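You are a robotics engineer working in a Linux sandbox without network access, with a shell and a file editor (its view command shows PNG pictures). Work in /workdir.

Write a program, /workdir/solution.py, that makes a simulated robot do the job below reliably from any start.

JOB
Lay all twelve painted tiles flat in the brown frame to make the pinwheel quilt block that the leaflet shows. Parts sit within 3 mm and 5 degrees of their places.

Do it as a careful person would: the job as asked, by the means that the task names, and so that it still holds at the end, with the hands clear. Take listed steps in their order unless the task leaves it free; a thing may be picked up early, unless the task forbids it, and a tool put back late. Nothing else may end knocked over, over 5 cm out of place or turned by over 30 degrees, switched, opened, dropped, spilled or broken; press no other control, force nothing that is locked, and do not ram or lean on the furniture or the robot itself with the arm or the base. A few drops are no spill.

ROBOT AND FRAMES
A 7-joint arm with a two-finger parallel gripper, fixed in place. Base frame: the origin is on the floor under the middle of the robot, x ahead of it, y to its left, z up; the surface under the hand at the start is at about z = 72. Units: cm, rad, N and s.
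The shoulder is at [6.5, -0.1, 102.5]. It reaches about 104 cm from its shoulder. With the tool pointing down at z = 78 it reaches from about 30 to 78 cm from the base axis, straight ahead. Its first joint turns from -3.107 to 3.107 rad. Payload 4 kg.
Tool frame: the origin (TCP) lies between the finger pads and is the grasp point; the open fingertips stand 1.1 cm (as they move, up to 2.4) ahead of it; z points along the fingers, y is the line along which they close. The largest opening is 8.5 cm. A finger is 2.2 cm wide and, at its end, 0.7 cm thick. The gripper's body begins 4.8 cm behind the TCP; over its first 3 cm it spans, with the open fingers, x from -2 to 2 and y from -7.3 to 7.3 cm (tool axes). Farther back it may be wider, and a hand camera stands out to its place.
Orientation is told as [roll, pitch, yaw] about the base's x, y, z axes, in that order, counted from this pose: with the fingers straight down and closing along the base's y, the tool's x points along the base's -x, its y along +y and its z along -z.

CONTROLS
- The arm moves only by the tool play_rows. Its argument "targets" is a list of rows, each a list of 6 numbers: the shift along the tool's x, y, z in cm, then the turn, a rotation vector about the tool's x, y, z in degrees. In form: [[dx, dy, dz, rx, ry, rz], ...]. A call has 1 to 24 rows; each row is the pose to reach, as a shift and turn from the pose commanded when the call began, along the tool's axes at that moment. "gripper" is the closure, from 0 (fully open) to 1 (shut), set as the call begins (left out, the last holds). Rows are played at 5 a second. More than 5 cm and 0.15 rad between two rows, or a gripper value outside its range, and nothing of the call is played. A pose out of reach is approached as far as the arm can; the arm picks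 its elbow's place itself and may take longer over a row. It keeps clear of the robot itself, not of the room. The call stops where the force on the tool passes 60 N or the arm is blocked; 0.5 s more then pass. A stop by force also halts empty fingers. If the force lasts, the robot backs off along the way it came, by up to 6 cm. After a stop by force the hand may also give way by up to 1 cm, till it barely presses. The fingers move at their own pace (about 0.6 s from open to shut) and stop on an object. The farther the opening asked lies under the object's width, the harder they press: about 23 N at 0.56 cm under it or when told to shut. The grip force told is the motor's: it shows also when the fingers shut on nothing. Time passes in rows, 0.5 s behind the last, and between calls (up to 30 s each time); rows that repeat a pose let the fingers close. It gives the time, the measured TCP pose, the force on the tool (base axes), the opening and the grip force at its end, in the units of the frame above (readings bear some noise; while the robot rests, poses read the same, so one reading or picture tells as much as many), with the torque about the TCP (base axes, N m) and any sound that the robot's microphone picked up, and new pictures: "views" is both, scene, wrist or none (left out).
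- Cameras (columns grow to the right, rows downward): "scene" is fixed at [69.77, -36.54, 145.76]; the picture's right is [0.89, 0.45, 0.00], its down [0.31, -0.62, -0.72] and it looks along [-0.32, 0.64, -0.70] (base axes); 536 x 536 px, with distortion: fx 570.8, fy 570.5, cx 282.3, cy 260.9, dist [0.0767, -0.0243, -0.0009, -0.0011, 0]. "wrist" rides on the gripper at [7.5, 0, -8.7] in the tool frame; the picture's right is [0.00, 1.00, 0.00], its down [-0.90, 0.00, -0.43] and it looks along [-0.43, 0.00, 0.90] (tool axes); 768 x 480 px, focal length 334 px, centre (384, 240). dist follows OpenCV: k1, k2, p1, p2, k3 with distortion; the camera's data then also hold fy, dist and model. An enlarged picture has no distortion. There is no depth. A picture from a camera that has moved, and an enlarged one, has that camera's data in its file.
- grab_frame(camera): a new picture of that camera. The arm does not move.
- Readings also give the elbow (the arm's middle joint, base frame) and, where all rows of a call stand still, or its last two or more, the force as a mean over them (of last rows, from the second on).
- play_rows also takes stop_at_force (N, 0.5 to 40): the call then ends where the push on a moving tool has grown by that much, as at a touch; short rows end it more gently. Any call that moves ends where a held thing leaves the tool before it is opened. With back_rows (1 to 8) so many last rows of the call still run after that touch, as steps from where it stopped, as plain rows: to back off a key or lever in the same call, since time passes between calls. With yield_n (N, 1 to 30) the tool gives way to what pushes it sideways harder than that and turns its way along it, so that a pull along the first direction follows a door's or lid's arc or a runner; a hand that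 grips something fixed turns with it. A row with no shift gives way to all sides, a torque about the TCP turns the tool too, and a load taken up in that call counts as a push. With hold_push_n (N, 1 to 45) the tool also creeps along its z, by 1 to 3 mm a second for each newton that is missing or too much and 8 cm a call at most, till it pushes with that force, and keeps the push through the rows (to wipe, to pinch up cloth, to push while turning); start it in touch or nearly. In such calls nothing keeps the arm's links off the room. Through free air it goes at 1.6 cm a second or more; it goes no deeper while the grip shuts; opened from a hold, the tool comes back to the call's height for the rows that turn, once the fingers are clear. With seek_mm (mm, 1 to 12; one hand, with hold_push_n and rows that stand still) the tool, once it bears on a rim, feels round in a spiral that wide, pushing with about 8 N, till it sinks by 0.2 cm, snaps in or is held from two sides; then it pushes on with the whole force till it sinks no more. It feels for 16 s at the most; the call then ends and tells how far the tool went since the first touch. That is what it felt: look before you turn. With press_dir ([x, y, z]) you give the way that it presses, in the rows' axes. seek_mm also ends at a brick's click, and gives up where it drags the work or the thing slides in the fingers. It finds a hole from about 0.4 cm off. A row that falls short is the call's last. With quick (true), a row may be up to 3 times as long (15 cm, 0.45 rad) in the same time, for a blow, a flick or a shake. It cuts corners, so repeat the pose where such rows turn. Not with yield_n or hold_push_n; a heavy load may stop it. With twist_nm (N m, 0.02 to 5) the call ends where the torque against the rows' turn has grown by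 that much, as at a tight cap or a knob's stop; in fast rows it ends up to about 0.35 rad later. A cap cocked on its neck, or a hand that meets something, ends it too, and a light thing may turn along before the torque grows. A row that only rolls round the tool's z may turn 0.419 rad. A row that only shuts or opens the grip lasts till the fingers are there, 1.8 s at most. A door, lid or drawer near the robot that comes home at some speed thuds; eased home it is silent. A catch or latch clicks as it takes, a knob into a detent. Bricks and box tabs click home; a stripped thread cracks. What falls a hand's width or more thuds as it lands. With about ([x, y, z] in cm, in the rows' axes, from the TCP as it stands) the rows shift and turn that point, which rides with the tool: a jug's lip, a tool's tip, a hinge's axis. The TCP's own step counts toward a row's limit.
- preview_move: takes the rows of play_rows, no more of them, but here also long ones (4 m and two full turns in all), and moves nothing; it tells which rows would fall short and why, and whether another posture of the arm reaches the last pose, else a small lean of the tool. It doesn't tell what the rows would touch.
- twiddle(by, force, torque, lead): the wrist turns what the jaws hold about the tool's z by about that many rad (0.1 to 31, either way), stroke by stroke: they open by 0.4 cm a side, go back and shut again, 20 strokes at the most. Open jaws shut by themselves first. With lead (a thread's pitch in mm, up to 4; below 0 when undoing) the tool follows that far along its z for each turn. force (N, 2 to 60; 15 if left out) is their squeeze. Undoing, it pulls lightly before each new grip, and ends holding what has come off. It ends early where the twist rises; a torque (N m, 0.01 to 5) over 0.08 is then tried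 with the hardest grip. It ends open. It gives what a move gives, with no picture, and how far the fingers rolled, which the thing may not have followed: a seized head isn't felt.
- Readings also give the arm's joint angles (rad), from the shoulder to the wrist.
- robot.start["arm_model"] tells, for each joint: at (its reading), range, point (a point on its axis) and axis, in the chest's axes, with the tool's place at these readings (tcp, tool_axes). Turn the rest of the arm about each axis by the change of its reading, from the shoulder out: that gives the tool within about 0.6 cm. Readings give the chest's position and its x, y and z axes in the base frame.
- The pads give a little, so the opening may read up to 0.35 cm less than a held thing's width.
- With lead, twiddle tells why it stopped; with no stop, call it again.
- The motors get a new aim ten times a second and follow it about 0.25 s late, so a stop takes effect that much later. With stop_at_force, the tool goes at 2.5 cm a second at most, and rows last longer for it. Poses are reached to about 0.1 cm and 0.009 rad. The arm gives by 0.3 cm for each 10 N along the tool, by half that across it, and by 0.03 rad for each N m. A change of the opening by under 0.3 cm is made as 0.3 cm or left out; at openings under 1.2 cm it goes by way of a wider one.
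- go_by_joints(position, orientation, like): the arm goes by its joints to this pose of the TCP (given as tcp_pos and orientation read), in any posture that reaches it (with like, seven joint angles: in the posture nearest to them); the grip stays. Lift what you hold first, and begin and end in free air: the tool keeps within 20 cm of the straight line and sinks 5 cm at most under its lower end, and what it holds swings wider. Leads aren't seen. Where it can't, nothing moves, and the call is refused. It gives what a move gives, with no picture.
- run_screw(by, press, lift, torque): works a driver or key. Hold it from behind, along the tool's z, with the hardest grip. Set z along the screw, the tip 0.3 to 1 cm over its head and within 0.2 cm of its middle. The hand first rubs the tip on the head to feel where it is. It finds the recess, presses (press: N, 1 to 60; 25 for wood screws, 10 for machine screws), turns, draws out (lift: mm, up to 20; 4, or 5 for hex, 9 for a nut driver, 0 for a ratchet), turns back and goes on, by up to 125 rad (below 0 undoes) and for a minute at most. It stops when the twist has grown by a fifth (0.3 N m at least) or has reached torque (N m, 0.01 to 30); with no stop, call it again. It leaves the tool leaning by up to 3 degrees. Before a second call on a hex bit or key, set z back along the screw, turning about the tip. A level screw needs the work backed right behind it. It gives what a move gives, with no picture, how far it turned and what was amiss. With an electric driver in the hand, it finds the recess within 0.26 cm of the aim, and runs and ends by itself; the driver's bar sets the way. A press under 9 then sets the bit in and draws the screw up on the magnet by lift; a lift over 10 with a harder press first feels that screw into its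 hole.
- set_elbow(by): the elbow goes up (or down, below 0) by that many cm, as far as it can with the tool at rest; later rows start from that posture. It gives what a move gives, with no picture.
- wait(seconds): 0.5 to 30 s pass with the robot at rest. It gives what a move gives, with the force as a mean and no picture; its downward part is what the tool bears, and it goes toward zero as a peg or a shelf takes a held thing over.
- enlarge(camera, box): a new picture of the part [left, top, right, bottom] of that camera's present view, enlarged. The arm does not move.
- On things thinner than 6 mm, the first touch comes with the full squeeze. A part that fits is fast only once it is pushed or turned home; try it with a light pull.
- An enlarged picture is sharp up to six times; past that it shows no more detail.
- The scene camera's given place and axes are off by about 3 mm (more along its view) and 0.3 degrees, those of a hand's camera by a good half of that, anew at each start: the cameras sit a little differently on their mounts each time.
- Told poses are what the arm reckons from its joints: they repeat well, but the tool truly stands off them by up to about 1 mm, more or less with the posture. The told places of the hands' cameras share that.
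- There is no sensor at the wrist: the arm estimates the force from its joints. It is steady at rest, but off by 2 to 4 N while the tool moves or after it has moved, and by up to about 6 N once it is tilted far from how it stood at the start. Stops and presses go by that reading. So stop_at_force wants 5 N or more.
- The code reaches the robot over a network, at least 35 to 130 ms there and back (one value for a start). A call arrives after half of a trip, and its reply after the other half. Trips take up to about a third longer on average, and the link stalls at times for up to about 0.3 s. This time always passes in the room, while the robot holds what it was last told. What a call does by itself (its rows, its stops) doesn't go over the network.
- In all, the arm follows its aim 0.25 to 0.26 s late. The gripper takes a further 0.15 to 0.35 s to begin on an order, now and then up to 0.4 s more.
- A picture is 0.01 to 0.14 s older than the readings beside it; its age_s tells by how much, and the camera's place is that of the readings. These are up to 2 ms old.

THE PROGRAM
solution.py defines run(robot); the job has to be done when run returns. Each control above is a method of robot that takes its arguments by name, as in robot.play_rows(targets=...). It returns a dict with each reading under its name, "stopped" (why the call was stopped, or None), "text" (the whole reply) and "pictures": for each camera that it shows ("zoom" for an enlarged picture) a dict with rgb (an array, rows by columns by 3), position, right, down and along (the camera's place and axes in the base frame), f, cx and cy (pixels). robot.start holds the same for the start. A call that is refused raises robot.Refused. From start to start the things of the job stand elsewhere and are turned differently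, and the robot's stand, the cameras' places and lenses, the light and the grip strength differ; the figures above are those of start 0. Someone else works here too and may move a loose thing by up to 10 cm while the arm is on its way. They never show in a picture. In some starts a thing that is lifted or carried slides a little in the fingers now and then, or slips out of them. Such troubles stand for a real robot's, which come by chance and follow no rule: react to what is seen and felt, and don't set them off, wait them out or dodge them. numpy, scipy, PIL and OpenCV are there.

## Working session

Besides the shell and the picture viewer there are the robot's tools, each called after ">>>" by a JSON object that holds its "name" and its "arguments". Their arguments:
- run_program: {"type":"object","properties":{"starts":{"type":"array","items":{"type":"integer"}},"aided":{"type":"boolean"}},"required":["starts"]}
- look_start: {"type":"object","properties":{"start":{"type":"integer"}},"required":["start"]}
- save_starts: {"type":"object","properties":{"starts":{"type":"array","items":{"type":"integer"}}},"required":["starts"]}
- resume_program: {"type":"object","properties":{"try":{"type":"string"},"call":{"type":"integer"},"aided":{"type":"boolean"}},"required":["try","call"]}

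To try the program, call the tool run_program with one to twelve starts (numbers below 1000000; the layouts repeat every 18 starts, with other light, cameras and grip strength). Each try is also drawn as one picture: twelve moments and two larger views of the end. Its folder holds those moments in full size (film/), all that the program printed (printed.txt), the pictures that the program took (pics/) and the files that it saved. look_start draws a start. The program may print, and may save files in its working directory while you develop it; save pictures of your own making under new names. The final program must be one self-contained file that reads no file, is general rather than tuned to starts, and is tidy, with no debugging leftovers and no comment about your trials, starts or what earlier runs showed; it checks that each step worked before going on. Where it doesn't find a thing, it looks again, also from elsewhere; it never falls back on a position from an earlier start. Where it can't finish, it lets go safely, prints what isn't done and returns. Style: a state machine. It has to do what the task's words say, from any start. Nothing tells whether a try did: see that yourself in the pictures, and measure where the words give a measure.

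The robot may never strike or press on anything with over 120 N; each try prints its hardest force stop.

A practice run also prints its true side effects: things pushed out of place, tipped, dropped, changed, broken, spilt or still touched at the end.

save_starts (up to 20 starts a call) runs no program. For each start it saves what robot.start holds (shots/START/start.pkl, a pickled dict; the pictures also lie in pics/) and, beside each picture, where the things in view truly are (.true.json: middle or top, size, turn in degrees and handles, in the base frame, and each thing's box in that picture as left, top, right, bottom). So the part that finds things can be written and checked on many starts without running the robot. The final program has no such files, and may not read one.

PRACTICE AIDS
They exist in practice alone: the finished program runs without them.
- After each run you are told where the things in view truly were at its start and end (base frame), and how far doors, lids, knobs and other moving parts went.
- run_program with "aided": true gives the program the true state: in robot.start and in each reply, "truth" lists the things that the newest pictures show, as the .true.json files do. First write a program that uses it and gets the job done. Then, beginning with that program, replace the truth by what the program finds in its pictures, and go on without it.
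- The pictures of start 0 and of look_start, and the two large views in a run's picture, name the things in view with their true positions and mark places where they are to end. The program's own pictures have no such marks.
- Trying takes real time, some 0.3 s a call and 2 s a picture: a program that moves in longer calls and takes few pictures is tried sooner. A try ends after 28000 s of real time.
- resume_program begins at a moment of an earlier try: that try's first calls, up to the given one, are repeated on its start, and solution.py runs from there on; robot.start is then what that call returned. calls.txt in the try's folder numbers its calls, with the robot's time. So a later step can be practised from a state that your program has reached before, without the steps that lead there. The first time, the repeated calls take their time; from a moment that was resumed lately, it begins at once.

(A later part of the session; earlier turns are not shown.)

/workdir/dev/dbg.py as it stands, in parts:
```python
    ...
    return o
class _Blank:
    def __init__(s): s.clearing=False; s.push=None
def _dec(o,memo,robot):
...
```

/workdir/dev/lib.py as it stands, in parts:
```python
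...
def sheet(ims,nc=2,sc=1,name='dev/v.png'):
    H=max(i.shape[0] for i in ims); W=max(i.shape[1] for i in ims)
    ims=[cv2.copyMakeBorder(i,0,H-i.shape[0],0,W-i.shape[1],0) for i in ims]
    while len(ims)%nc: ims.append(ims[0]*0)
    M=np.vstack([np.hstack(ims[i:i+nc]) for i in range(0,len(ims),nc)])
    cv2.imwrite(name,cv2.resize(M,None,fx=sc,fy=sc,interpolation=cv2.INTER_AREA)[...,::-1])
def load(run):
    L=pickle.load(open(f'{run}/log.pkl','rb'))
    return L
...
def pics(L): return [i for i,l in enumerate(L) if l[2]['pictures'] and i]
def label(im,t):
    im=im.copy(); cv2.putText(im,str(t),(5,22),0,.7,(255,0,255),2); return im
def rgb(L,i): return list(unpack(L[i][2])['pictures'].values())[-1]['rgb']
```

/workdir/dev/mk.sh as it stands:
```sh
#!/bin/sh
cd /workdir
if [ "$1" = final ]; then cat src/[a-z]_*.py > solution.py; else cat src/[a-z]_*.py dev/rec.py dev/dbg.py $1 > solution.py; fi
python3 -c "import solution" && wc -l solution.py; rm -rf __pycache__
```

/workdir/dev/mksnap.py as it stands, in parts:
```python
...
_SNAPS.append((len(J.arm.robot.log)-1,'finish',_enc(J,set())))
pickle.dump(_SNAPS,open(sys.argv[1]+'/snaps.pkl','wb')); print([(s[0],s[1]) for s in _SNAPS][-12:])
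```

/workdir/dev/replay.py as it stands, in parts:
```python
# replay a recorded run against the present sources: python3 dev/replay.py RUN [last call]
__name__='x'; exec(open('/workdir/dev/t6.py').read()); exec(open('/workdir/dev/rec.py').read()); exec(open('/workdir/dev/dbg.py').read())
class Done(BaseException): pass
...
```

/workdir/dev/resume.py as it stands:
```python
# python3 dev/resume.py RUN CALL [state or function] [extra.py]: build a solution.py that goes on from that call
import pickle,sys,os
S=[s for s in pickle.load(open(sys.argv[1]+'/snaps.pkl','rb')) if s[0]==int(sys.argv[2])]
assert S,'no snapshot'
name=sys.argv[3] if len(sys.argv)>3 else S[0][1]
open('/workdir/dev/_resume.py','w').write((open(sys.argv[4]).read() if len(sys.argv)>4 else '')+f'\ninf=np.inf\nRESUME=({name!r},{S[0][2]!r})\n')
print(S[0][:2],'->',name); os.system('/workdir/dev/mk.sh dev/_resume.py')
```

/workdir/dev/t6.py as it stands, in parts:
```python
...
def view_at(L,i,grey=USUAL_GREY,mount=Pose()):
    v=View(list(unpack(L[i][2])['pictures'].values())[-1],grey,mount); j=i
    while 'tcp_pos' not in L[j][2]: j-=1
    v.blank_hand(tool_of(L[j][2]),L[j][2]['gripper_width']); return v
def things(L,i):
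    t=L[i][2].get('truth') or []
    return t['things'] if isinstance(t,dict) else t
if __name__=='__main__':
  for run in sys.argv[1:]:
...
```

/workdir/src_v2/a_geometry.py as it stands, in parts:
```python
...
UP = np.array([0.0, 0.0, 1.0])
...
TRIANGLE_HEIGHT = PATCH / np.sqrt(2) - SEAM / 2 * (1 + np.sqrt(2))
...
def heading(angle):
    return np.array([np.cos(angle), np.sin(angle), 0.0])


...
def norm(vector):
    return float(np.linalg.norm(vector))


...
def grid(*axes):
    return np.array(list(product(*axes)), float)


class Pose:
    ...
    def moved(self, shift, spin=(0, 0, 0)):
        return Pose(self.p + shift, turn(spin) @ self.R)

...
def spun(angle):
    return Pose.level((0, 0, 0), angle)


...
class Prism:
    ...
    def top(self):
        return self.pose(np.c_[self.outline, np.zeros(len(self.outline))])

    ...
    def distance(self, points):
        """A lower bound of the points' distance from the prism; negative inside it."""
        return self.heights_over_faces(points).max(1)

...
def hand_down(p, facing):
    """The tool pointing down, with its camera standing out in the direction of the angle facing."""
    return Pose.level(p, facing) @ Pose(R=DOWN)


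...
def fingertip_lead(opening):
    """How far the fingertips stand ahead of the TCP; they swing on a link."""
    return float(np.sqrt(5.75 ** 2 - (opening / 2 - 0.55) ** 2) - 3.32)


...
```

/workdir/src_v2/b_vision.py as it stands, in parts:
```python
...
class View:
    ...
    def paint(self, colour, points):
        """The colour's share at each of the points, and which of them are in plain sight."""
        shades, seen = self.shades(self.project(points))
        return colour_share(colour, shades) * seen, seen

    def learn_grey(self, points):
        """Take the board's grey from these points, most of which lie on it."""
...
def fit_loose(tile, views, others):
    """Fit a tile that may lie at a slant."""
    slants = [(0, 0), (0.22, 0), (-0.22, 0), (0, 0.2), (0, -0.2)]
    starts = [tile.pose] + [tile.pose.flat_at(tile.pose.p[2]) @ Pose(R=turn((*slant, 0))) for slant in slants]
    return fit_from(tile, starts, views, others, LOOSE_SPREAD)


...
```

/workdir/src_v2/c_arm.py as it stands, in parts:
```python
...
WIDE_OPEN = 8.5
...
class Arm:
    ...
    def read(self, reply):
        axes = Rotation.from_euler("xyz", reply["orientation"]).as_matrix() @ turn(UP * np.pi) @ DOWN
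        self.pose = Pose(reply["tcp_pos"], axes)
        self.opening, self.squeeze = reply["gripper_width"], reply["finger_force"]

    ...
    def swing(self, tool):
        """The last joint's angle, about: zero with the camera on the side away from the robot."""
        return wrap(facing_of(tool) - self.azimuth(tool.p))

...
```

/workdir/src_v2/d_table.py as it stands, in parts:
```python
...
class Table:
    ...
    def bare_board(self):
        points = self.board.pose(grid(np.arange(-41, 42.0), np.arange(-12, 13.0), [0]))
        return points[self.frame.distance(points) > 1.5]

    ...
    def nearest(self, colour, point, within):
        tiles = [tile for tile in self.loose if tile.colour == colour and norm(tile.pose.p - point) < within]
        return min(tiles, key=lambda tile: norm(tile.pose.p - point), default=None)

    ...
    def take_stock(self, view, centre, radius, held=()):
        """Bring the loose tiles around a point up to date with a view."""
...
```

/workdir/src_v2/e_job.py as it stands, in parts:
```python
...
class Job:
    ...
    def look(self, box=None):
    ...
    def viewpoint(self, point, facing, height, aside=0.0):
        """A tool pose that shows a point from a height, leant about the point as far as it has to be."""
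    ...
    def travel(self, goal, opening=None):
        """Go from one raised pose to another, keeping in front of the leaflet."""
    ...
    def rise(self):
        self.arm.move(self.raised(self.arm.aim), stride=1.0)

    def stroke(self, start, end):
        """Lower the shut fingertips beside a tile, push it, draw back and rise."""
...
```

```bash
cd /workdir && sed -n '/^\[202\]/,$p' runs/015_start2/trace.txt | cut -c1-230 | grep -v "align>align" | head -90
```

```text
[202] verify>judge q(1.00 1.00 0.90 0.98 0.82 1.00 0.98 0.94 0.98 0.96 0.53) (-0.01 0.13 -0.00) 0.0d t0.1 gaps(0.02 0.24 0.25 0.31 0.27) err(-0.09 0.08 -0.08) dyaw 0.1 tilt 0/0
[206] choose>inspect slot 8 cream (46.5 7.6 74.0) cost 0.04
[206] inspect>shove room 0.05 cost 3.57
[210] shove>pick 
[211] pick>carry w 4.21 f 35.4
[218] align>set_aside q(0.88 1.00) hold(0.35 0.05 0.11)(0.0 1.7 0.2) at (0.23 -0.01 1.65) -0.2d t3.8 gaps(-0.03 0.15 0.35 0.12 0.19 0.47)
   [223] stopped: stopped in row 7: the force on the tool changed by as much as was asked; the commanded pos
[219] set_aside>verify 
[226] verify>judge q(1.00 1.00 0.94 0.96 0.83 1.00 0.99 0.92 0.96 0.97 0.60) laid [0, 1, 2, 3, 4, 5, 6, 7] strays []
[230] choose>inspect slot 8 cream (55.7 31.2 73.9) cost 0.02
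[230] inspect>choose 
[234] choose>inspect slot 8 cream (55.5 30.9 73.9) cost 0.00
[234] inspect>pick q1.00 err(-0.12 0.08 0.00) dyaw -0.3 tilt 0/0 cost 0.00 rp(0 0) swing -1.4
[238] pick>carry w 4.16 f 30.9
[245] align>insert q(0.98 1.00) hold(-0.05 -0.00 -0.09)(-0.0 0.8 -0.2) at (0.07 -0.01 1.62) -0.3d t0.2 gaps(0.08 0.14 0.23 0.11 0.09 0.30)
[246] insert>release q(0.97 1.00) hold(-0.04 0.02 -0.07)(-0.0 0.6 -0.2) at (0.07 -0.03 0.56) -0.2d t0.1 gaps(0.10 0.12 0.24 0.09 0.11 0.30) q3 -0.1 sw -0.8
[252] verify>judge q(0.97 0.99 0.74 0.88 0.98 0.84 1.00 0.98 1.00 1.00 0.97 1.00 0.96) (0.07 0.07 0.01) 0.3d t0.1 gaps(0.00 0.27 0.21 0.18 0.04 0.34) err(-0.15 0.06 -0.04) dyaw 0.3 tilt 0/0
[256] choose>inspect slot 9 cream (46.7 7.5 74.7) cost 0.03
[256] inspect>choose 
[258] choose>inspect slot 9 cream (7.5 43.7 73.4) cost 0.15
[258] inspect>shove room -0.21 cost 13.87
[262] shove>pick 
[263] pick>carry w 4.32 f 39.2
[272] align>insert q(0.71 0.97) hold(0.15 0.00 -0.35)(-0.3 -9.6 2.3) at (0.16 -0.12 1.54) 0.1d t0.5 gaps(0.06 0.03 0.16 0.33 -0.00 0.43 0.15)
[273] insert>release q(0.79 0.87) hold(0.17 -0.01 -0.36)(-0.3 -10.0 2.3) at (0.12 -0.04 0.66) 0.2d t0.4 gaps(0.14 0.00 0.08 0.29 0.07 0.35 0.18) q3 0.4 sw -2.5
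[279] verify>judge q(1.00 1.00 0.80 0.86 0.98 0.83 0.99 0.98 0.93 0.93 0.98 1.00 1.00 0.56) (-0.21 -0.20 0.00) -0.8d t0.1 gaps(0.14 0.35 0.04 0.04 0.04 0.15 0.08) err(-0.15 -0.03 -0.06) dyaw 0.2 tilt 0/0
[283] choose>inspect slot 10 cream (8.4 44.3 74.6) cost 0.03
[283] inspect>choose 
[285] choose>inspect slot 10 cream (50.7 24.8 73.9) cost 0.18
[285] inspect>pick q1.00 err(-0.08 0.02 0.01) dyaw -0.1 tilt 0/0 cost 0.17 rp(0 0) swing -2.2
[289] pick>carry w 4.16 f 31.2
[297] align>insert q(1.00 0.99) hold(-0.05 0.07 -0.04)(0.0 0.7 -0.1) at (0.12 0.04 1.58) 0.5d t0.2 gaps(0.23 -0.03 0.03 0.28 0.41 0.01 0.20 0.14)
[298] insert>release q(1.00 0.99) hold(-0.03 0.06 -0.05)(0.1 0.6 -0.0) at (0.12 0.03 0.59) 0.5d t0.3 gaps(0.21 -0.02 0.02 0.29 0.41 0.02 0.20 0.13) q3 -0.9 sw 2.3
[304] verify>judge q(1.00 1.00 0.77 0.87 0.99 0.88 0.96 0.99 0.99 0.97 1.00 1.00 1.00 1.00 1.00 0.73) (0.05 0.05 0.00) -0.0d t0.1 gaps(0.18 0.06 0.08 0.20 0.32 0.07 0.15 0.11) err(-0.06 0.01 -0.04) dyaw -0.1 tilt 0/0
[308] choose>inspect slot 11 cream (27.4 23.8 73.7) cost 0.62
[308] inspect>pick q1.00 err(-0.11 -0.08 -0.38) dyaw 0.4 tilt 12/12 cost 0.62 rp(0 5) swing 0.9
[312] pick>carry w 4.16 f 31.0
[320] align>insert q(0.98 0.99) hold(-0.07 0.01 -0.16)(-0.3 0.3 -0.9) at (0.13 -0.02 1.65) -0.2d t0.1 gaps(0.13 0.04 0.23 0.16 0.28 0.11 0.29 0.07 0.18)
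[321] insert>release q(1.00 0.99) hold(-0.02 0.02 -0.11)(-0.4 0.1 -0.8) at (0.12 -0.08 0.62) 0.4d t0.5 gaps(0.11 0.06 0.25 0.19 0.36 0.03 0.37 0.16 0.12) q3 0.2 sw -2.3
[327] verify>judge q(1.00 1.00 0.78 0.87 0.97 0.82 0.94 0.99 0.94 0.93 0.98 1.00 1.00 1.00 1.00 0.55) (0.04 0.02 0.00) 0.5d t0.0 gaps(0.23 0.02 0.19 0.08 0.26 0.15 0.27 0.04 0.15) err(-0.19 0.02 -0.09) dyaw -0.4 tilt 0/0
[331] judge>nudge slot 0 (0.06 0.07 0.01) 0.0d t0.0 gain 0.07
[331] nudge>verify 
[338] verify>judge q(1.00 1.00 0.83 0.98 0.81 0.94 0.98 0.95 0.91 1.00 1.00 1.00 1.00 1.00) (0.06 0.02 0.00) -0.4d t0.0 gaps(0.13 0.09 0.07 0.00 -0.00 0.17 0.02 0.01) err(-0.18 0.05 -0.08) dyaw -0.4 tilt 0/0
[342] judge>nudge slot 0 (0.06 0.02 0.00) -0.4d t0.0 gain 0.06
[342] nudge>verify 
[349] verify>judge q(1.00 1.00 0.95 0.98 0.81 0.97 0.97 1.00 0.95 0.99 1.00 1.00 1.00 1.00 0.53) (0.03 0.01 0.00) -0.3d t0.0 gaps(0.09 0.10 0.08 -0.05 -0.03 0.14 0.04 0.05) err(-0.16 0.06 -0.03) dyaw -0.3 tilt 0/0
[353] judge>nudge slot 1 (0.06 0.02 0.00) -0.2d t0.0 gain 0.06
[353] nudge>verify 
[360] verify>judge q(0.99 1.00 0.99 0.97 0.93 0.89 0.93 1.00 0.85 1.00 1.00 1.00 1.00 1.00) (0.04 0.02 0.00) -0.1d t0.1 gaps(0.09 0.17 -0.00 0.26 0.35 0.16 0.04 0.04) err(-0.20 0.01 -0.07) dyaw -0.3 tilt 0/0
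[364] judge>nudge slot 2 (0.04 0.08 -0.01) 0.0d t0.1 gain 0.08
[364] nudge>verify 
[371] verify>judge q(1.00 1.00 0.92 0.97 0.83 0.90 0.95 0.95 0.93 1.00 1.00 1.00 1.00 1.00) (0.04 0.04 0.00) -0.1d t0.0 gaps(0.12 0.15 0.05 -0.03 0.03 0.21 0.03 0.03) err(-0.13 0.05 -0.08) dyaw -0.0 tilt 0/0
[375] judge>nudge slot 3 (0.07 0.06 0.01) -0.1d t0.0 gain 0.07
[375] nudge>verify 
[382] verify>judge q(1.00 1.00 0.99 0.97 0.80 0.88 0.92 0.98 0.99 0.81 1.00 1.00 1.00 1.00 1.00) (0.04 0.06 -0.00) -0.1d t0.0 gaps(0.07 0.16 0.02 0.15 0.13 0.02 0.04 0.01) err(-0.08 0.01 -0.06) dyaw -0.0 tilt 0/0
[386] judge>nudge slot 3 (0.04 0.06 -0.00) -0.1d t0.0 gain 0.06
[386] nudge>verify 
[393] verify>judge q(1.00 1.00 0.95 0.92 0.81 0.89 0.94 1.00 0.90 1.00 1.00 1.00 1.00 1.00 0.55) (0.05 -0.02 0.00) 0.1d t0.0 gaps(0.08 0.10 -0.02 0.10 0.07 -0.01 0.03 0.08) err(-0.15 0.10 -0.06) dyaw 0.3 tilt 0/0
[397] choose>report 
All twelve tiles lie in their places.
[397] report>None 
  0 (0.03 0.01 0.00) -0.3d t0.0 0.10
  1 (0.03 0.02 -0.00) -0.1d t0.0 0.13
  2 (0.05 0.04 -0.00) -0.1d t0.0 0.21
  3 (0.05 -0.02 0.00) 0.1d t0.0 0.17
  4 (-0.12 0.00 -0.00) 0.1d t0.0 0.40
  5 (-0.05 0.02 0.00) 0.0d t0.0 0.17
  6 (0.05 0.19 0.00) -0.4d t0.0 0.64
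  7 (-0.08 0.08 0.00) 0.1d t0.0 0.36
  8 (0.11 0.01 0.00) -0.4d t0.0 0.37
  9 (-0.20 -0.19 0.00) -0.7d t0.0 1.00
  10 (0.05 0.02 -0.00) -0.1d t0.0 0.19
  11 (0.03 0.01 0.00) 0.3d t0.0 0.13
```

```bash
cd /workdir && cat > dev/t20.py <<'E'
__name__='x'; exec(open('/workdir/dev/t6.py').read())
L=load('runs/015_start1'); P=[i for i in pics(L) if 120<=i<=165]; print(P)
ims=[label(rgb(L,i),i) for i in (146,148,152,154)]
for i in (146,): print([ (t['name'],t['centre'],t['yaw'],t['tilt'],t.get('size')) for t in things(L,i) if 'strip' in t['name']])
sheet(ims,2,.9)
E
python3 dev/t20.py
```

```text
[124, 126, 128, 130, 132, 134, 136, 138, 140, 142, 144, 146, 148, 150, 152, 154, 162, 164]
[('border strip', [37.2, 4.7, 74.1], 90.0, 0, [14.3, 2.3, 1.4]), ('border strip', [42.5, -19.5, 73.8], 23.0, 90, [14.3, 2.3, 1.4]), ('border strip', [45.8, 10.8, 74.1], 0.0, 0, [14.3, 2.3, 1.4]), ('border strip', [51.8, 2.2, 74.1], -90.0, 0, [14.3, 2.3, 1.4])]
```

View /workdir/dev/v.png

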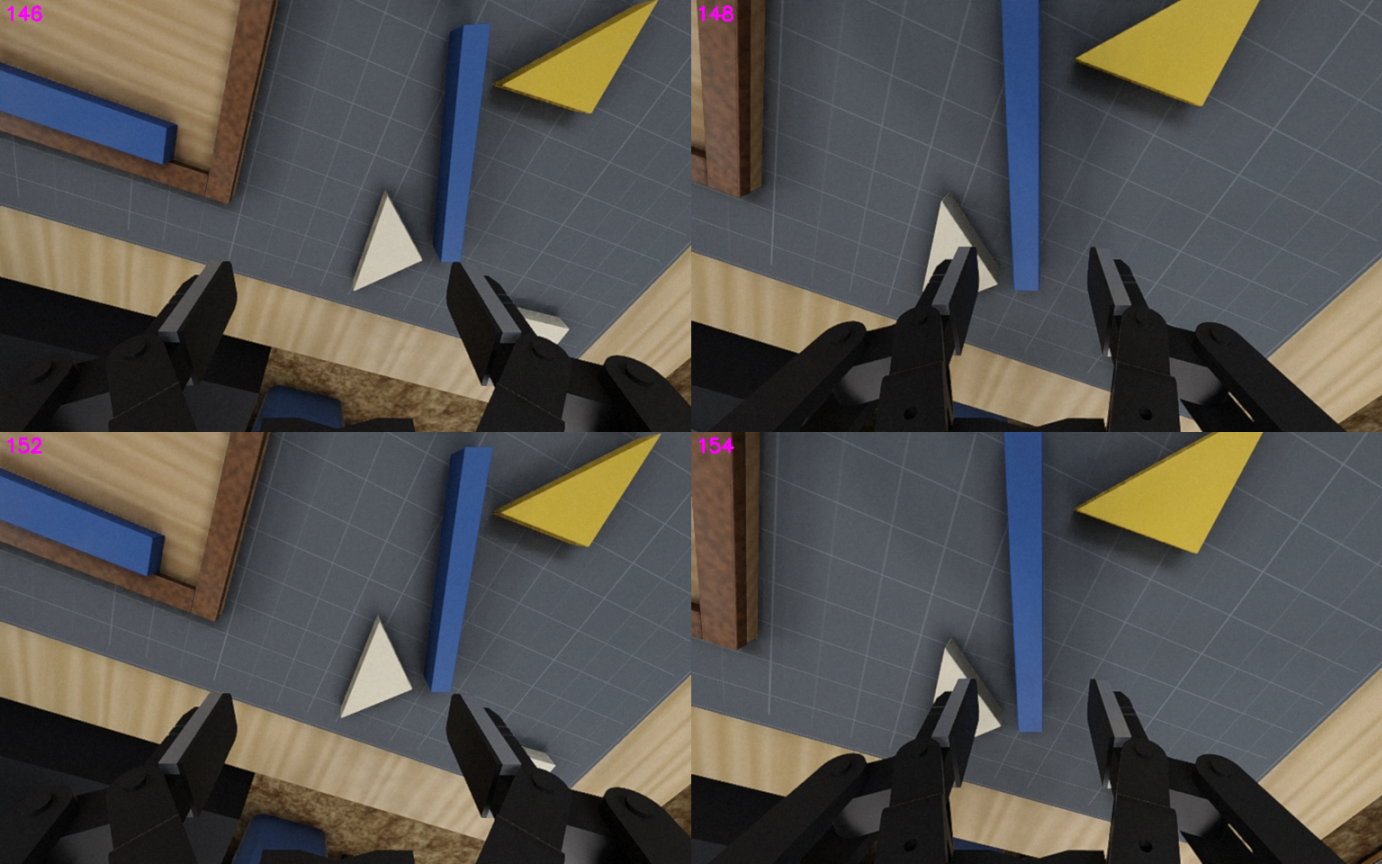

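```bash
cd /workdir && cat > dev/x_top.py <<'E'
def exp(j):
    c=np.array([42.5,-19.5,72.6]); n=heading(np.radians(23+90))
    j.rise()
    z=UP*(1.93+fingertip_lead(0))
    a=hand_down(c-n*2.4+z,np.radians(23+90)); b=a.moved(n*3.0)
    if abs(j.arm.swing(a))>1.8: a,b=a@spun(np.pi),b@spun(np.pi)
    j.stroke(a,b)
    j.travel(j.viewpoint(c,np.radians(23),22),opening=WIDE_OPEN); j.look()
    print('All',[(t['centre'],t['yaw'],t['tilt']) for t in j.arm.robot.truth if 'strip' in t['name']])
E
python3 dev/resume.py runs/015_start1 128 exp dev/x_top.py
```

```text
1600 solution.py
(128, 'judge') -> exp
```

>>> {"name": "resume_program", "arguments": {"try": "015_start1", "call": 128, "aided": true}}

```text
start 1: the program ran to its end; ended at 194 s after 8 calls; force stops 0; side effects: none; picture: runs/016_start1/film.png
truly, at the start (base frame, cm): border strip middle [46.0, 35.0, 73.3], turned 72.0 degrees; red triangle tile middle [44.6, 22.1, 73.3], turned 103.0 degrees; cream triangle tile middle [42.0, -12.1, 73.3], turned 52.0 degrees; border strip middle [42.0, -31.7, 73.3], turned -2.0 degrees; yellow triangle tile middle [50.4, -22.4, 73.3], turned 5.0 degrees; cream triangle tile middle [31.6, 31.5, 73.3], turned 32.0 degrees; border strip middle [34.8, -21.9, 73.3], turned 4.0 degrees; red triangle tile middle [52.7, -11.8, 73.3], turned 110.0 degrees; cream triangle tile middle [28.0, 17.1, 73.3], turned 116.0 degrees; border strip middle [38.0, 48.4, 73.1], turned -178.0 degrees; yellow triangle tile middle [53.5, 33.8, 73.3], turned 89.0 degrees; cream triangle tile middle [30.0, -32.7, 73.3], turned 94.0 degrees; block frame middle [44.5, 3.5, 73.3], turned -90.0 degrees; quilt project board middle [42.5, 3.5, 72.3], turned -90.0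 degrees; quilt block leaflet middle [69.2, 6.8, 85.3], turned -91.0 degrees
truly, at the end (base frame, cm): border strip middle [37.2, 4.7, 74.1], turned 90.0 degrees; red triangle tile middle [44.6, 22.1, 73.3], turned 103.0 degrees; cream triangle tile middle [34.6, -16.7, 73.3], turned 49.0 degrees; border strip middle [42.0, -18.3, 73.3], turned 28.0 degrees; yellow triangle tile middle [50.4, -22.4, 73.3], turned 5.0 degrees; cream triangle tile middle [31.6, 31.5, 73.3], turned 32.0 degrees; border strip middle [45.8, 10.8, 74.1], turned 0.0 degrees; red triangle tile middle [52.7, -11.8, 73.3], turned 110.0 degrees; cream triangle tile middle [28.0, 17.1, 73.3], turned 116.0 degrees; border strip middle [51.8, 2.2, 74.1], turned -90.0 degrees; yellow triangle tile middle [53.5, 33.8, 73.3], turned 89.0 degrees; cream triangle tile middle [30.0, -32.7, 73.3], turned 94.0 degrees; block frame middle [44.5, 3.5, 73.3], turned -90.0 degrees; quilt project board middle [42.5, 3.5, 72.3], turned -90.0 degrees; quilt block leaflet middle [69.2, 6.8, 85.3], turned -91.0 degrees
cpu 1 {'play_rows': 22, 'grab_frame': 2}
All [([37.2, 4.7, 74.1], 90.0, 0), ([42.0, -18.3, 73.3], 28.0, 0), ([45.8, 10.8, 74.1], 0.0, 0), ([51.8, 2.2, 74.1], -90.0, 0)]
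```

```bash
cd /workdir && cat > dev/t20.py <<'E'
__name__='x'; exec(open('/workdir/dev/t6.py').read())
L=load('runs/015_start6'); P=[i for i in pics(L) if 258<=i<=275]; print(P)
ims=[label(cv2.resize(rgb(L,i)[90:380,220:600],None,fx=1.7,fy=1.7,interpolation=cv2.INTER_CUBIC),i) for i in (262,264,320,322)]
for i in (262,320): print([ (t['name'],t['centre'],t['yaw'],t['tilt']) for t in things(L,i) if 'cream' in t['name']])
sheet(ims,2,1)
E
python3 dev/t20.py
```

```text
[258, 260, 262, 264, 266, 268, 270, 272, 274]
[('cream triangle tile', [52.6, -4.5, 74.1], -180.0, 0), ('cream triangle tile', [31.3, 27.0, 73.1], 90.0, 8), ('cream triangle tile', [33.5, -0.1, 73.5], -78.0, 14), ('cream triangle tile', [52.5, 1.6, 74.1], -90.0, 0)]
[('cream triangle tile', [52.6, -4.5, 74.1], -180.0, 0), ('cream triangle tile', [31.3, 27.0, 73.1], 90.0, 8), ('cream triangle tile', [46.4, 1.5, 74.1], 0.0, 0), ('cream triangle tile', [52.5, 1.6, 74.1], -90.0, 0)]
```

View /workdir/dev/v.png

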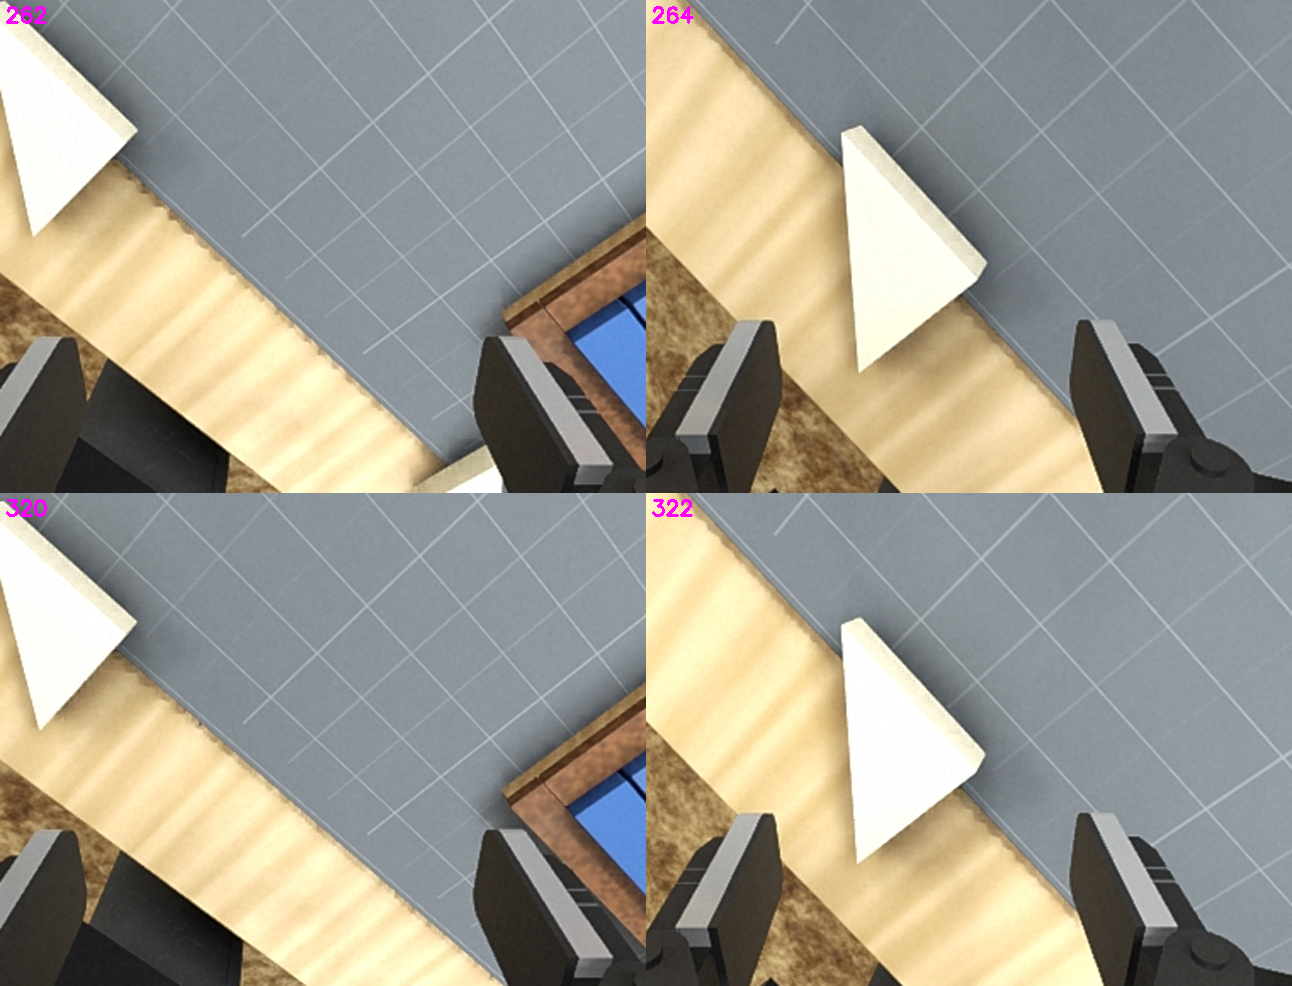

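```bash
cd /workdir && cat > dev/t20.py <<'E'
__name__='x'; exec(open('/workdir/dev/t6.py').read())
L=load('runs/015_start2'); P=[i for i in pics(L) if 259<=i<=284]; print(P)
for i in P:
    T=things(L,i); f=[t for t in T if 'frame' in t['name']]
    print(i,[(t['centre'],t['yaw'],t['tilt']) for t in T if 'cream' in t['name'] and (not f or t['centre'][2]>74 or i<264)],[(t['centre'],t['yaw']) for t in f])
for i in range(272,281):
    n,kw,r=L[i]
    if 'tcp_pos' in r: print(i,len(kw.get('targets',[])),r['tcp_pos'],r['orientation'],r['force'],r['gripper_width'],r['finger_force'])
ims=[label(cv2.resize(rgb(L,i)[60:340,200:570],None,fx=1.7,fy=1.7,interpolation=cv2.INTER_CUBIC),i) for i in (261,275)]
sheet(ims,2,1)
E
python3 dev/t20.py
```

```text
[259, 261, 268, 270, 272, 275, 280, 282, 284]
259 [([48.8, 25.1, 73.3], 127.0, 0), ([8.9, 46.0, 73.6], 16.0, 13), ([29.6, 24.3, 73.4], -35.0, 13), ([43.9, 37.6, 74.1], -135.0, 0)] [([39.6, 37.5, 73.3], -45.0)]
261 [([48.8, 25.1, 73.3], 127.0, 0), ([8.9, 46.0, 73.6], 16.0, 13), ([29.6, 24.3, 73.4], -35.0, 13), ([43.9, 37.6, 74.1], -135.0, 0)] [([39.6, 37.5, 73.3], -45.0)]
268 [([39.5, 41.7, 78.1], -45.0, 14), ([43.9, 37.6, 74.1], -135.0, 0)] [([39.6, 37.5, 73.3], -45.0)]
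270 [([39.6, 41.7, 76.4], -46.0, 16), ([43.9, 37.6, 74.1], -135.0, 0)] [([39.6, 37.5, 73.3], -45.0)]
272 [([39.6, 41.6, 76.7], -46.0, 17), ([43.9, 37.6, 74.1], -135.0, 0)] [([39.6, 37.5, 73.3], -45.0)]
275 [([39.5, 41.6, 75.8], -46.0, 17), ([43.9, 37.6, 74.1], -135.0, 0)] [([39.6, 37.5, 73.3], -45.0)]
280 [([39.8, 41.5, 74.1], -46.0, 0), ([43.9, 37.6, 74.1], -135.0, 0)] [([39.6, 37.5, 73.3], -45.0)]
282 [([39.8, 41.5, 74.1], -46.0, 0), ([43.9, 37.6, 74.1], -135.0, 0)] [([39.6, 37.5, 73.3], -45.0)]
284 [([39.8, 41.5, 74.1], -46.0, 0), ([43.9, 37.6, 74.1], -135.0, 0)] [([39.6, 37.5, 73.3], -45.0)]
273 2 [37.47, 41.95, 78.09] [0.006, 0.169, 1.534] [1.4, -1.5, -0.7] 4.32 39.0
274 9 [37.41, 41.95, 77.14] [0.007, 0.171, 1.534] [2.1, -0.7, 1.1] 4.32 38.9
276 2 [37.38, 41.92, 77.16] [0.007, 0.169, 1.536] [2.4, 0.3, -0.8] 4.32 38.8
277 1 [37.39, 41.92, 77.15] [0.007, 0.169, 1.526] [1.6, 0.4, -0.7] 4.75 0.0
278 4 [37.43, 41.93, 79.35] [0.007, 0.169, 1.526] [2.6, 1.0, 0.3] 4.75 0.0
279 8 [34.23, 34.29, 91.31] [0.002, 0.002, 2.327] [2.4, -0.7, 0.6] 8.53 0.1
```

View /workdir/dev/v.png

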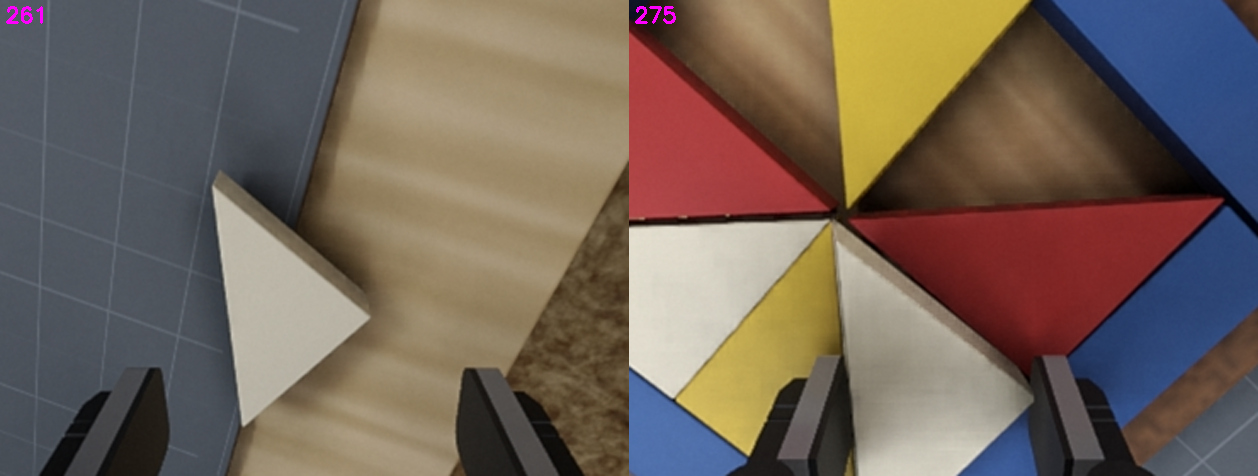

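```bash
cd /workdir && cat > dev/t21.py <<'E'
import re,glob,sys,collections
import numpy as np
for run in sorted(sum([glob.glob(a) for a in sys.argv[1:]],[])):
    col=None; out=[]; W=collections.defaultdict(list); Q=collections.defaultdict(list)
    for l in open(run+'/trace.txt'):
        m=re.match(r'\[(\d+)\] choose>inspect slot \d+ (\w+)',l)
        if m: col=m[2]
        m=re.match(r'\[(\d+)\] pick>carry w ([\d.]+)',l)
        if m: W[col=='blue'].append(float(m[2])); w=m[2]
        m=re.match(r'\[(\d+)\] (align|insert)>(\w+) q\(([\d.]+) ([\d.]+)\) hold\((.*?)\)\((.*?)\)',l)
        if m:
            Q[col].append(float(m[4]))
            if float(m[4])<.88: out.append(f'{m[1]}{col[0]}:{m[4]},w{w},{m[2][0]}>{m[3][:3]}')
    print(run[5:],'w',[(min(v),np.median(v),max(v)) for k,v in sorted(W.items())],'q',{k[0]:round(np.median(v),2) for k,v in Q.items()},' '.join(out))
E
python3 dev/t21.py 'runs/01[45]_*' | sed 's/np.float64//g'
```

```text
014_start13 w [(4.16, (4.16), 4.29), (2.32, (2.32), 2.32)] q {'b': (1.0), 'r': (1.0), 'y': (1.0), 'c': (1.0)} 
014_start5 w [(4.16, (4.16), 4.16), (2.32, (2.32), 2.32)] q {'b': (1.0), 'r': (1.0), 'y': (1.0), 'c': (1.0)} 
015_start1 w [(2.32, (2.32), 2.32)] q {'b': (1.0)} 
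015_start2 w [(4.16, (4.16), 4.32), (2.32, (2.32), 2.32)] q {'b': (0.99), 'r': (1.0), 'y': (1.0), 'c': (0.97)} 216c:0.85,w4.21,a>ali 268c:0.63,w4.32,a>ali 270c:0.76,w4.32,a>ali 272c:0.71,w4.32,a>ins 273c:0.79,w4.32,i>rel
015_start3 w [(4.18, (4.18), 4.21), (2.3, (2.3), 2.3)] q {'b': (1.0), 'r': (1.0), 'y': (1.0), 'c': (1.0)} 188r:0.74,w4.18,i>rec
015_start4 w [(4.16, (4.16), 4.19), (2.32, (2.32), 2.32)] q {'b': (1.0), 'r': (1.0), 'y': (1.0), 'c': (1.0)} 
015_start6 w [(4.17, (4.17), 4.17), (2.31, (2.31), 2.31)] q {'b': (1.0), 'r': (0.98), 'y': (1.0), 'c': (1.0)} 306c:0.85,w4.17,a>ali
015_start7 w [(4.14, (4.14), 4.14), (2.32, (2.32), 2.32)] q {'b': (1.0), 'r': (1.0), 'y': (1.0), 'c': (1.0)} 
015_start8 w [(4.14, (4.14), 4.29), (2.32, (2.32), 2.32)] q {'b': (1.0), 'r': (1.0), 'y': (1.0), 'c': (1.0)} 
015_start9 w [(4.16, (4.16), 4.16), (2.32, (2.32), 2.32)] q {'b': (1.0), 'r': (1.0), 'y': (1.0), 'c': (0.98)} 
```

```bash
cd /workdir && cat > dev/bench.py <<'E'
# take_stock and the two-view fit against the truth, on recorded aided runs
__name__='x'; exec(open('/workdir/dev/t6.py').read())
src=open('/workdir/dev/dbg.py').read(); exec(src[src.index('class _Blank'):])
import multiprocessing as mp, os
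cv2.setNumThreads(1)
def centre(t): return t.pose((0,0 if t.colour=='blue' else -TRIANGLE_HEIGHT/2,-.7))
def tts(L,i): return [t for t in things(L,i) if 'strip' in t['name'] or 'tri' in t['name']]
def col(t): return 'blue' if 'strip' in t['name'] else t['name'].split()[0]
def errs(tile,T):
    T=[t for t in T if col(t)==tile.colour]
    if not T: return 99,99,None
    t=min(T,key=lambda t:norm(centre(tile)-t['centre'])); tl=min(t['tilt'],180-t['tilt'])
    return norm(centre(tile)-t['centre']),abs(np.degrees(tile.pose.tilt)-tl),t
def cases(run):
    L=load(run); S=pickle.load(open(run+'/snaps.pkl','rb')); P=pics(L); out=[]
    for k,(c,name,enc) in enumerate(S[:-1]):
        if name in('inspect','survey','recover'):
            ps=[i for i in P if c<i<=S[k+1][0]]
            if ps: out.append((name,ps,enc,S[k+1][2]))
    return L,out
def setup(L,case,i):
    name,ps,enc,nxt=case
    j=_dec(nxt if name=='survey' else enc,{},None); tb=j.table
    v=view_at(L,i,j.grey,j.mount); v.learn_grey(tb.bare_board()); return j,tb,v
def mid(v):
    d=v.camera.R[:,2]+.17*v.camera.R[:,1]; return v.camera.p+d*(74-v.camera.p[2])/d[2]
def one(run):
    L,C=cases(run); R=[]; t0=time.process_time()
    for case in C:
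        name,ps,enc,nxt=case
        for i in (ps if name=='survey' else ps[:1]):
            j,tb,v=setup(L,case,i); last=j.tile; tb.loose=[]
            c=last.pose.p if name=='inspect' else mid(v); rad=16 if name=='inspect' else 30
            tb.take_stock(v,c,rad); T=tts(L,i); hit=[]
            for t in tb.loose:
                e,a,tt=errs(t,T); whole=v.paint(t.colour,t.top())[1].all()
                kind='ghost' if e>2.5 else 'dup' if id(tt) in hit else 'bad' if e>.45 or a>7 else 'ok'
                hit.append(id(tt)); R.append((name[0]+('W' if whole else 'p'),kind,run,i,t.colour,round(e,2),round(a),tt and tt['tilt']))
            for t in T:
                p=np.array(t['centre']); r=8 if col(t)=='blue' else 5
                if id(t) not in hit and norm(p[:2]-c[:2])<rad-r and tb.frame.distance(p)[0]>0 and v.paint('blue',p+grid((-r,0,r),(-r,0,r),[0])*.7)[1].all():
                    R.append((name[0]+'W','miss',run,i,col(t),0,0,t['tilt']))
            if name=='inspect' and len(ps)>1:
                t=tb.nearest(last.colour,last.pose.p,3.0)
                if t and not getattr(t,'stands',False):
                    v2=setup(L,case,ps[1])[2]
                    q=tb.refit(t,[v,v2]) if hasattr(tb,'refit') else fit_loose(t,[v,v2],tb.things()); e,a,tt=errs(t,tts(L,ps[1]))
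                    R.append(('2v','low' if q<.75 else 'bad' if e>.35 or a>4 else 'ok',run,ps[1],t.colour,round(e,2),round(a),tt and tt['tilt'],round(q,2)))
    return R,time.process_time()-t0
if sys.argv[0].endswith('bench.py'):
    __name__='__main__'; one.__module__='__main__'
    runs=sorted(sum([glob.glob(a) for a in sys.argv[2:]],[]))
    with mp.Pool(min(len(runs),os.cpu_count())) as p: RR=p.map(one,runs)
    R=sum([r for r,_ in RR],[]); print(sorted(Counter(r[:2] for r in R).items()),'cpu',round(sum(t for _,t in RR)))
    bad=[r for r in R if r[1]!='ok' and r[0] in sys.argv[1].split(',')]
    print(' | '.join(f"{r[0]} {r[1]} {r[2][5:].replace('start','')}:{r[3]} {r[4][0]} "+' '.join(map(str,r[5:])) for r in bad[:45]))
E
nproc; time OMP_NUM_THREADS=1 python3 dev/bench.py 2v 'runs/01[45]_*'
```

```text
2
[(('2v', 'low'), 26), (('2v', 'ok'), 125), (('iW', 'bad'), 31), (('iW', 'ghost'), 5), (('iW', 'miss'), 12), (('iW', 'ok'), 181), (('ip', 'bad'), 15), (('ip', 'ghost'), 10), (('ip', 'ok'), 36), (('rW', 'bad'), 6), (('rW', 'miss'), 13), (('rW', 'ok'), 15), (('rp', 'bad'), 1), (('rp', 'ok'), 7), (('sW', 'bad'), 23), (('sW', 'dup'), 3), (('sW', 'miss'), 52), (('sW', 'ok'), 296), (('sp', 'bad'), 9), (('sp', 'dup'), 1), (('sp', 'ghost'), 27), (('sp', 'ok'), 38)] cpu 218
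2v low 014_13:276 c 1.25 1 13 0.37 | 2v low 015_1:148 b 1.16 86 90 0.63 | 2v low 015_1:154 b 1.95 87 90 0.64 | 2v low 015_1:164 b 1.86 85 90 0.64 | 2v low 015_1:172 b 1.17 72 90 0.5 | 2v low 015_1:176 b 1.23 84 90 0.63 | 2v low 015_1:180 b 3.12 85 90 0.41 | 2v low 015_1:198 b 1.24 86 90 0.63 | 2v low 015_1:208 b 1.63 85 90 0.67 | 2v low 015_1:228 b 0.43 79 90 0.61 | 2v low 015_1:234 b 1.17 71 90 0.49 | 2v low 015_2:233 c 3.25 0 0 0.6 | 2v low 015_6:54 b 5.99 1 0 0.59 | 2v low 015_6:264 c 1.25 9 8 0.6 | 2v low 015_6:268 c 1.35 1 8 0.54 | 2v low 015_6:272 c 1.14 9 8 0.57 | 2v low 015_6:322 c 1.29 12 8 0.51 | 2v low 015_6:326 c 1.24 12 8 0.51 | 2v low 015_6:330 c 1.37 3 8 0.6 | 2v low 015_6:350 c 1.22 12 8 0.58 | 2v low 015_6:368 c 1.26 6 8 0.54 | 2v low 015_6:372 c 1.39 10 8 0.55 | 2v low 015_6:376 c 1.19 10 8 0.52 | 2v low 015_6:394 c 1.21 12 8 0.54 | 2v low 015_6:398 c 1.15 11 8 0.53 | 2v low 015_7:98 b 6.71 1 0 0.59
real	2m15.983s
user	3m38.492s
sys	0m0.688s
```

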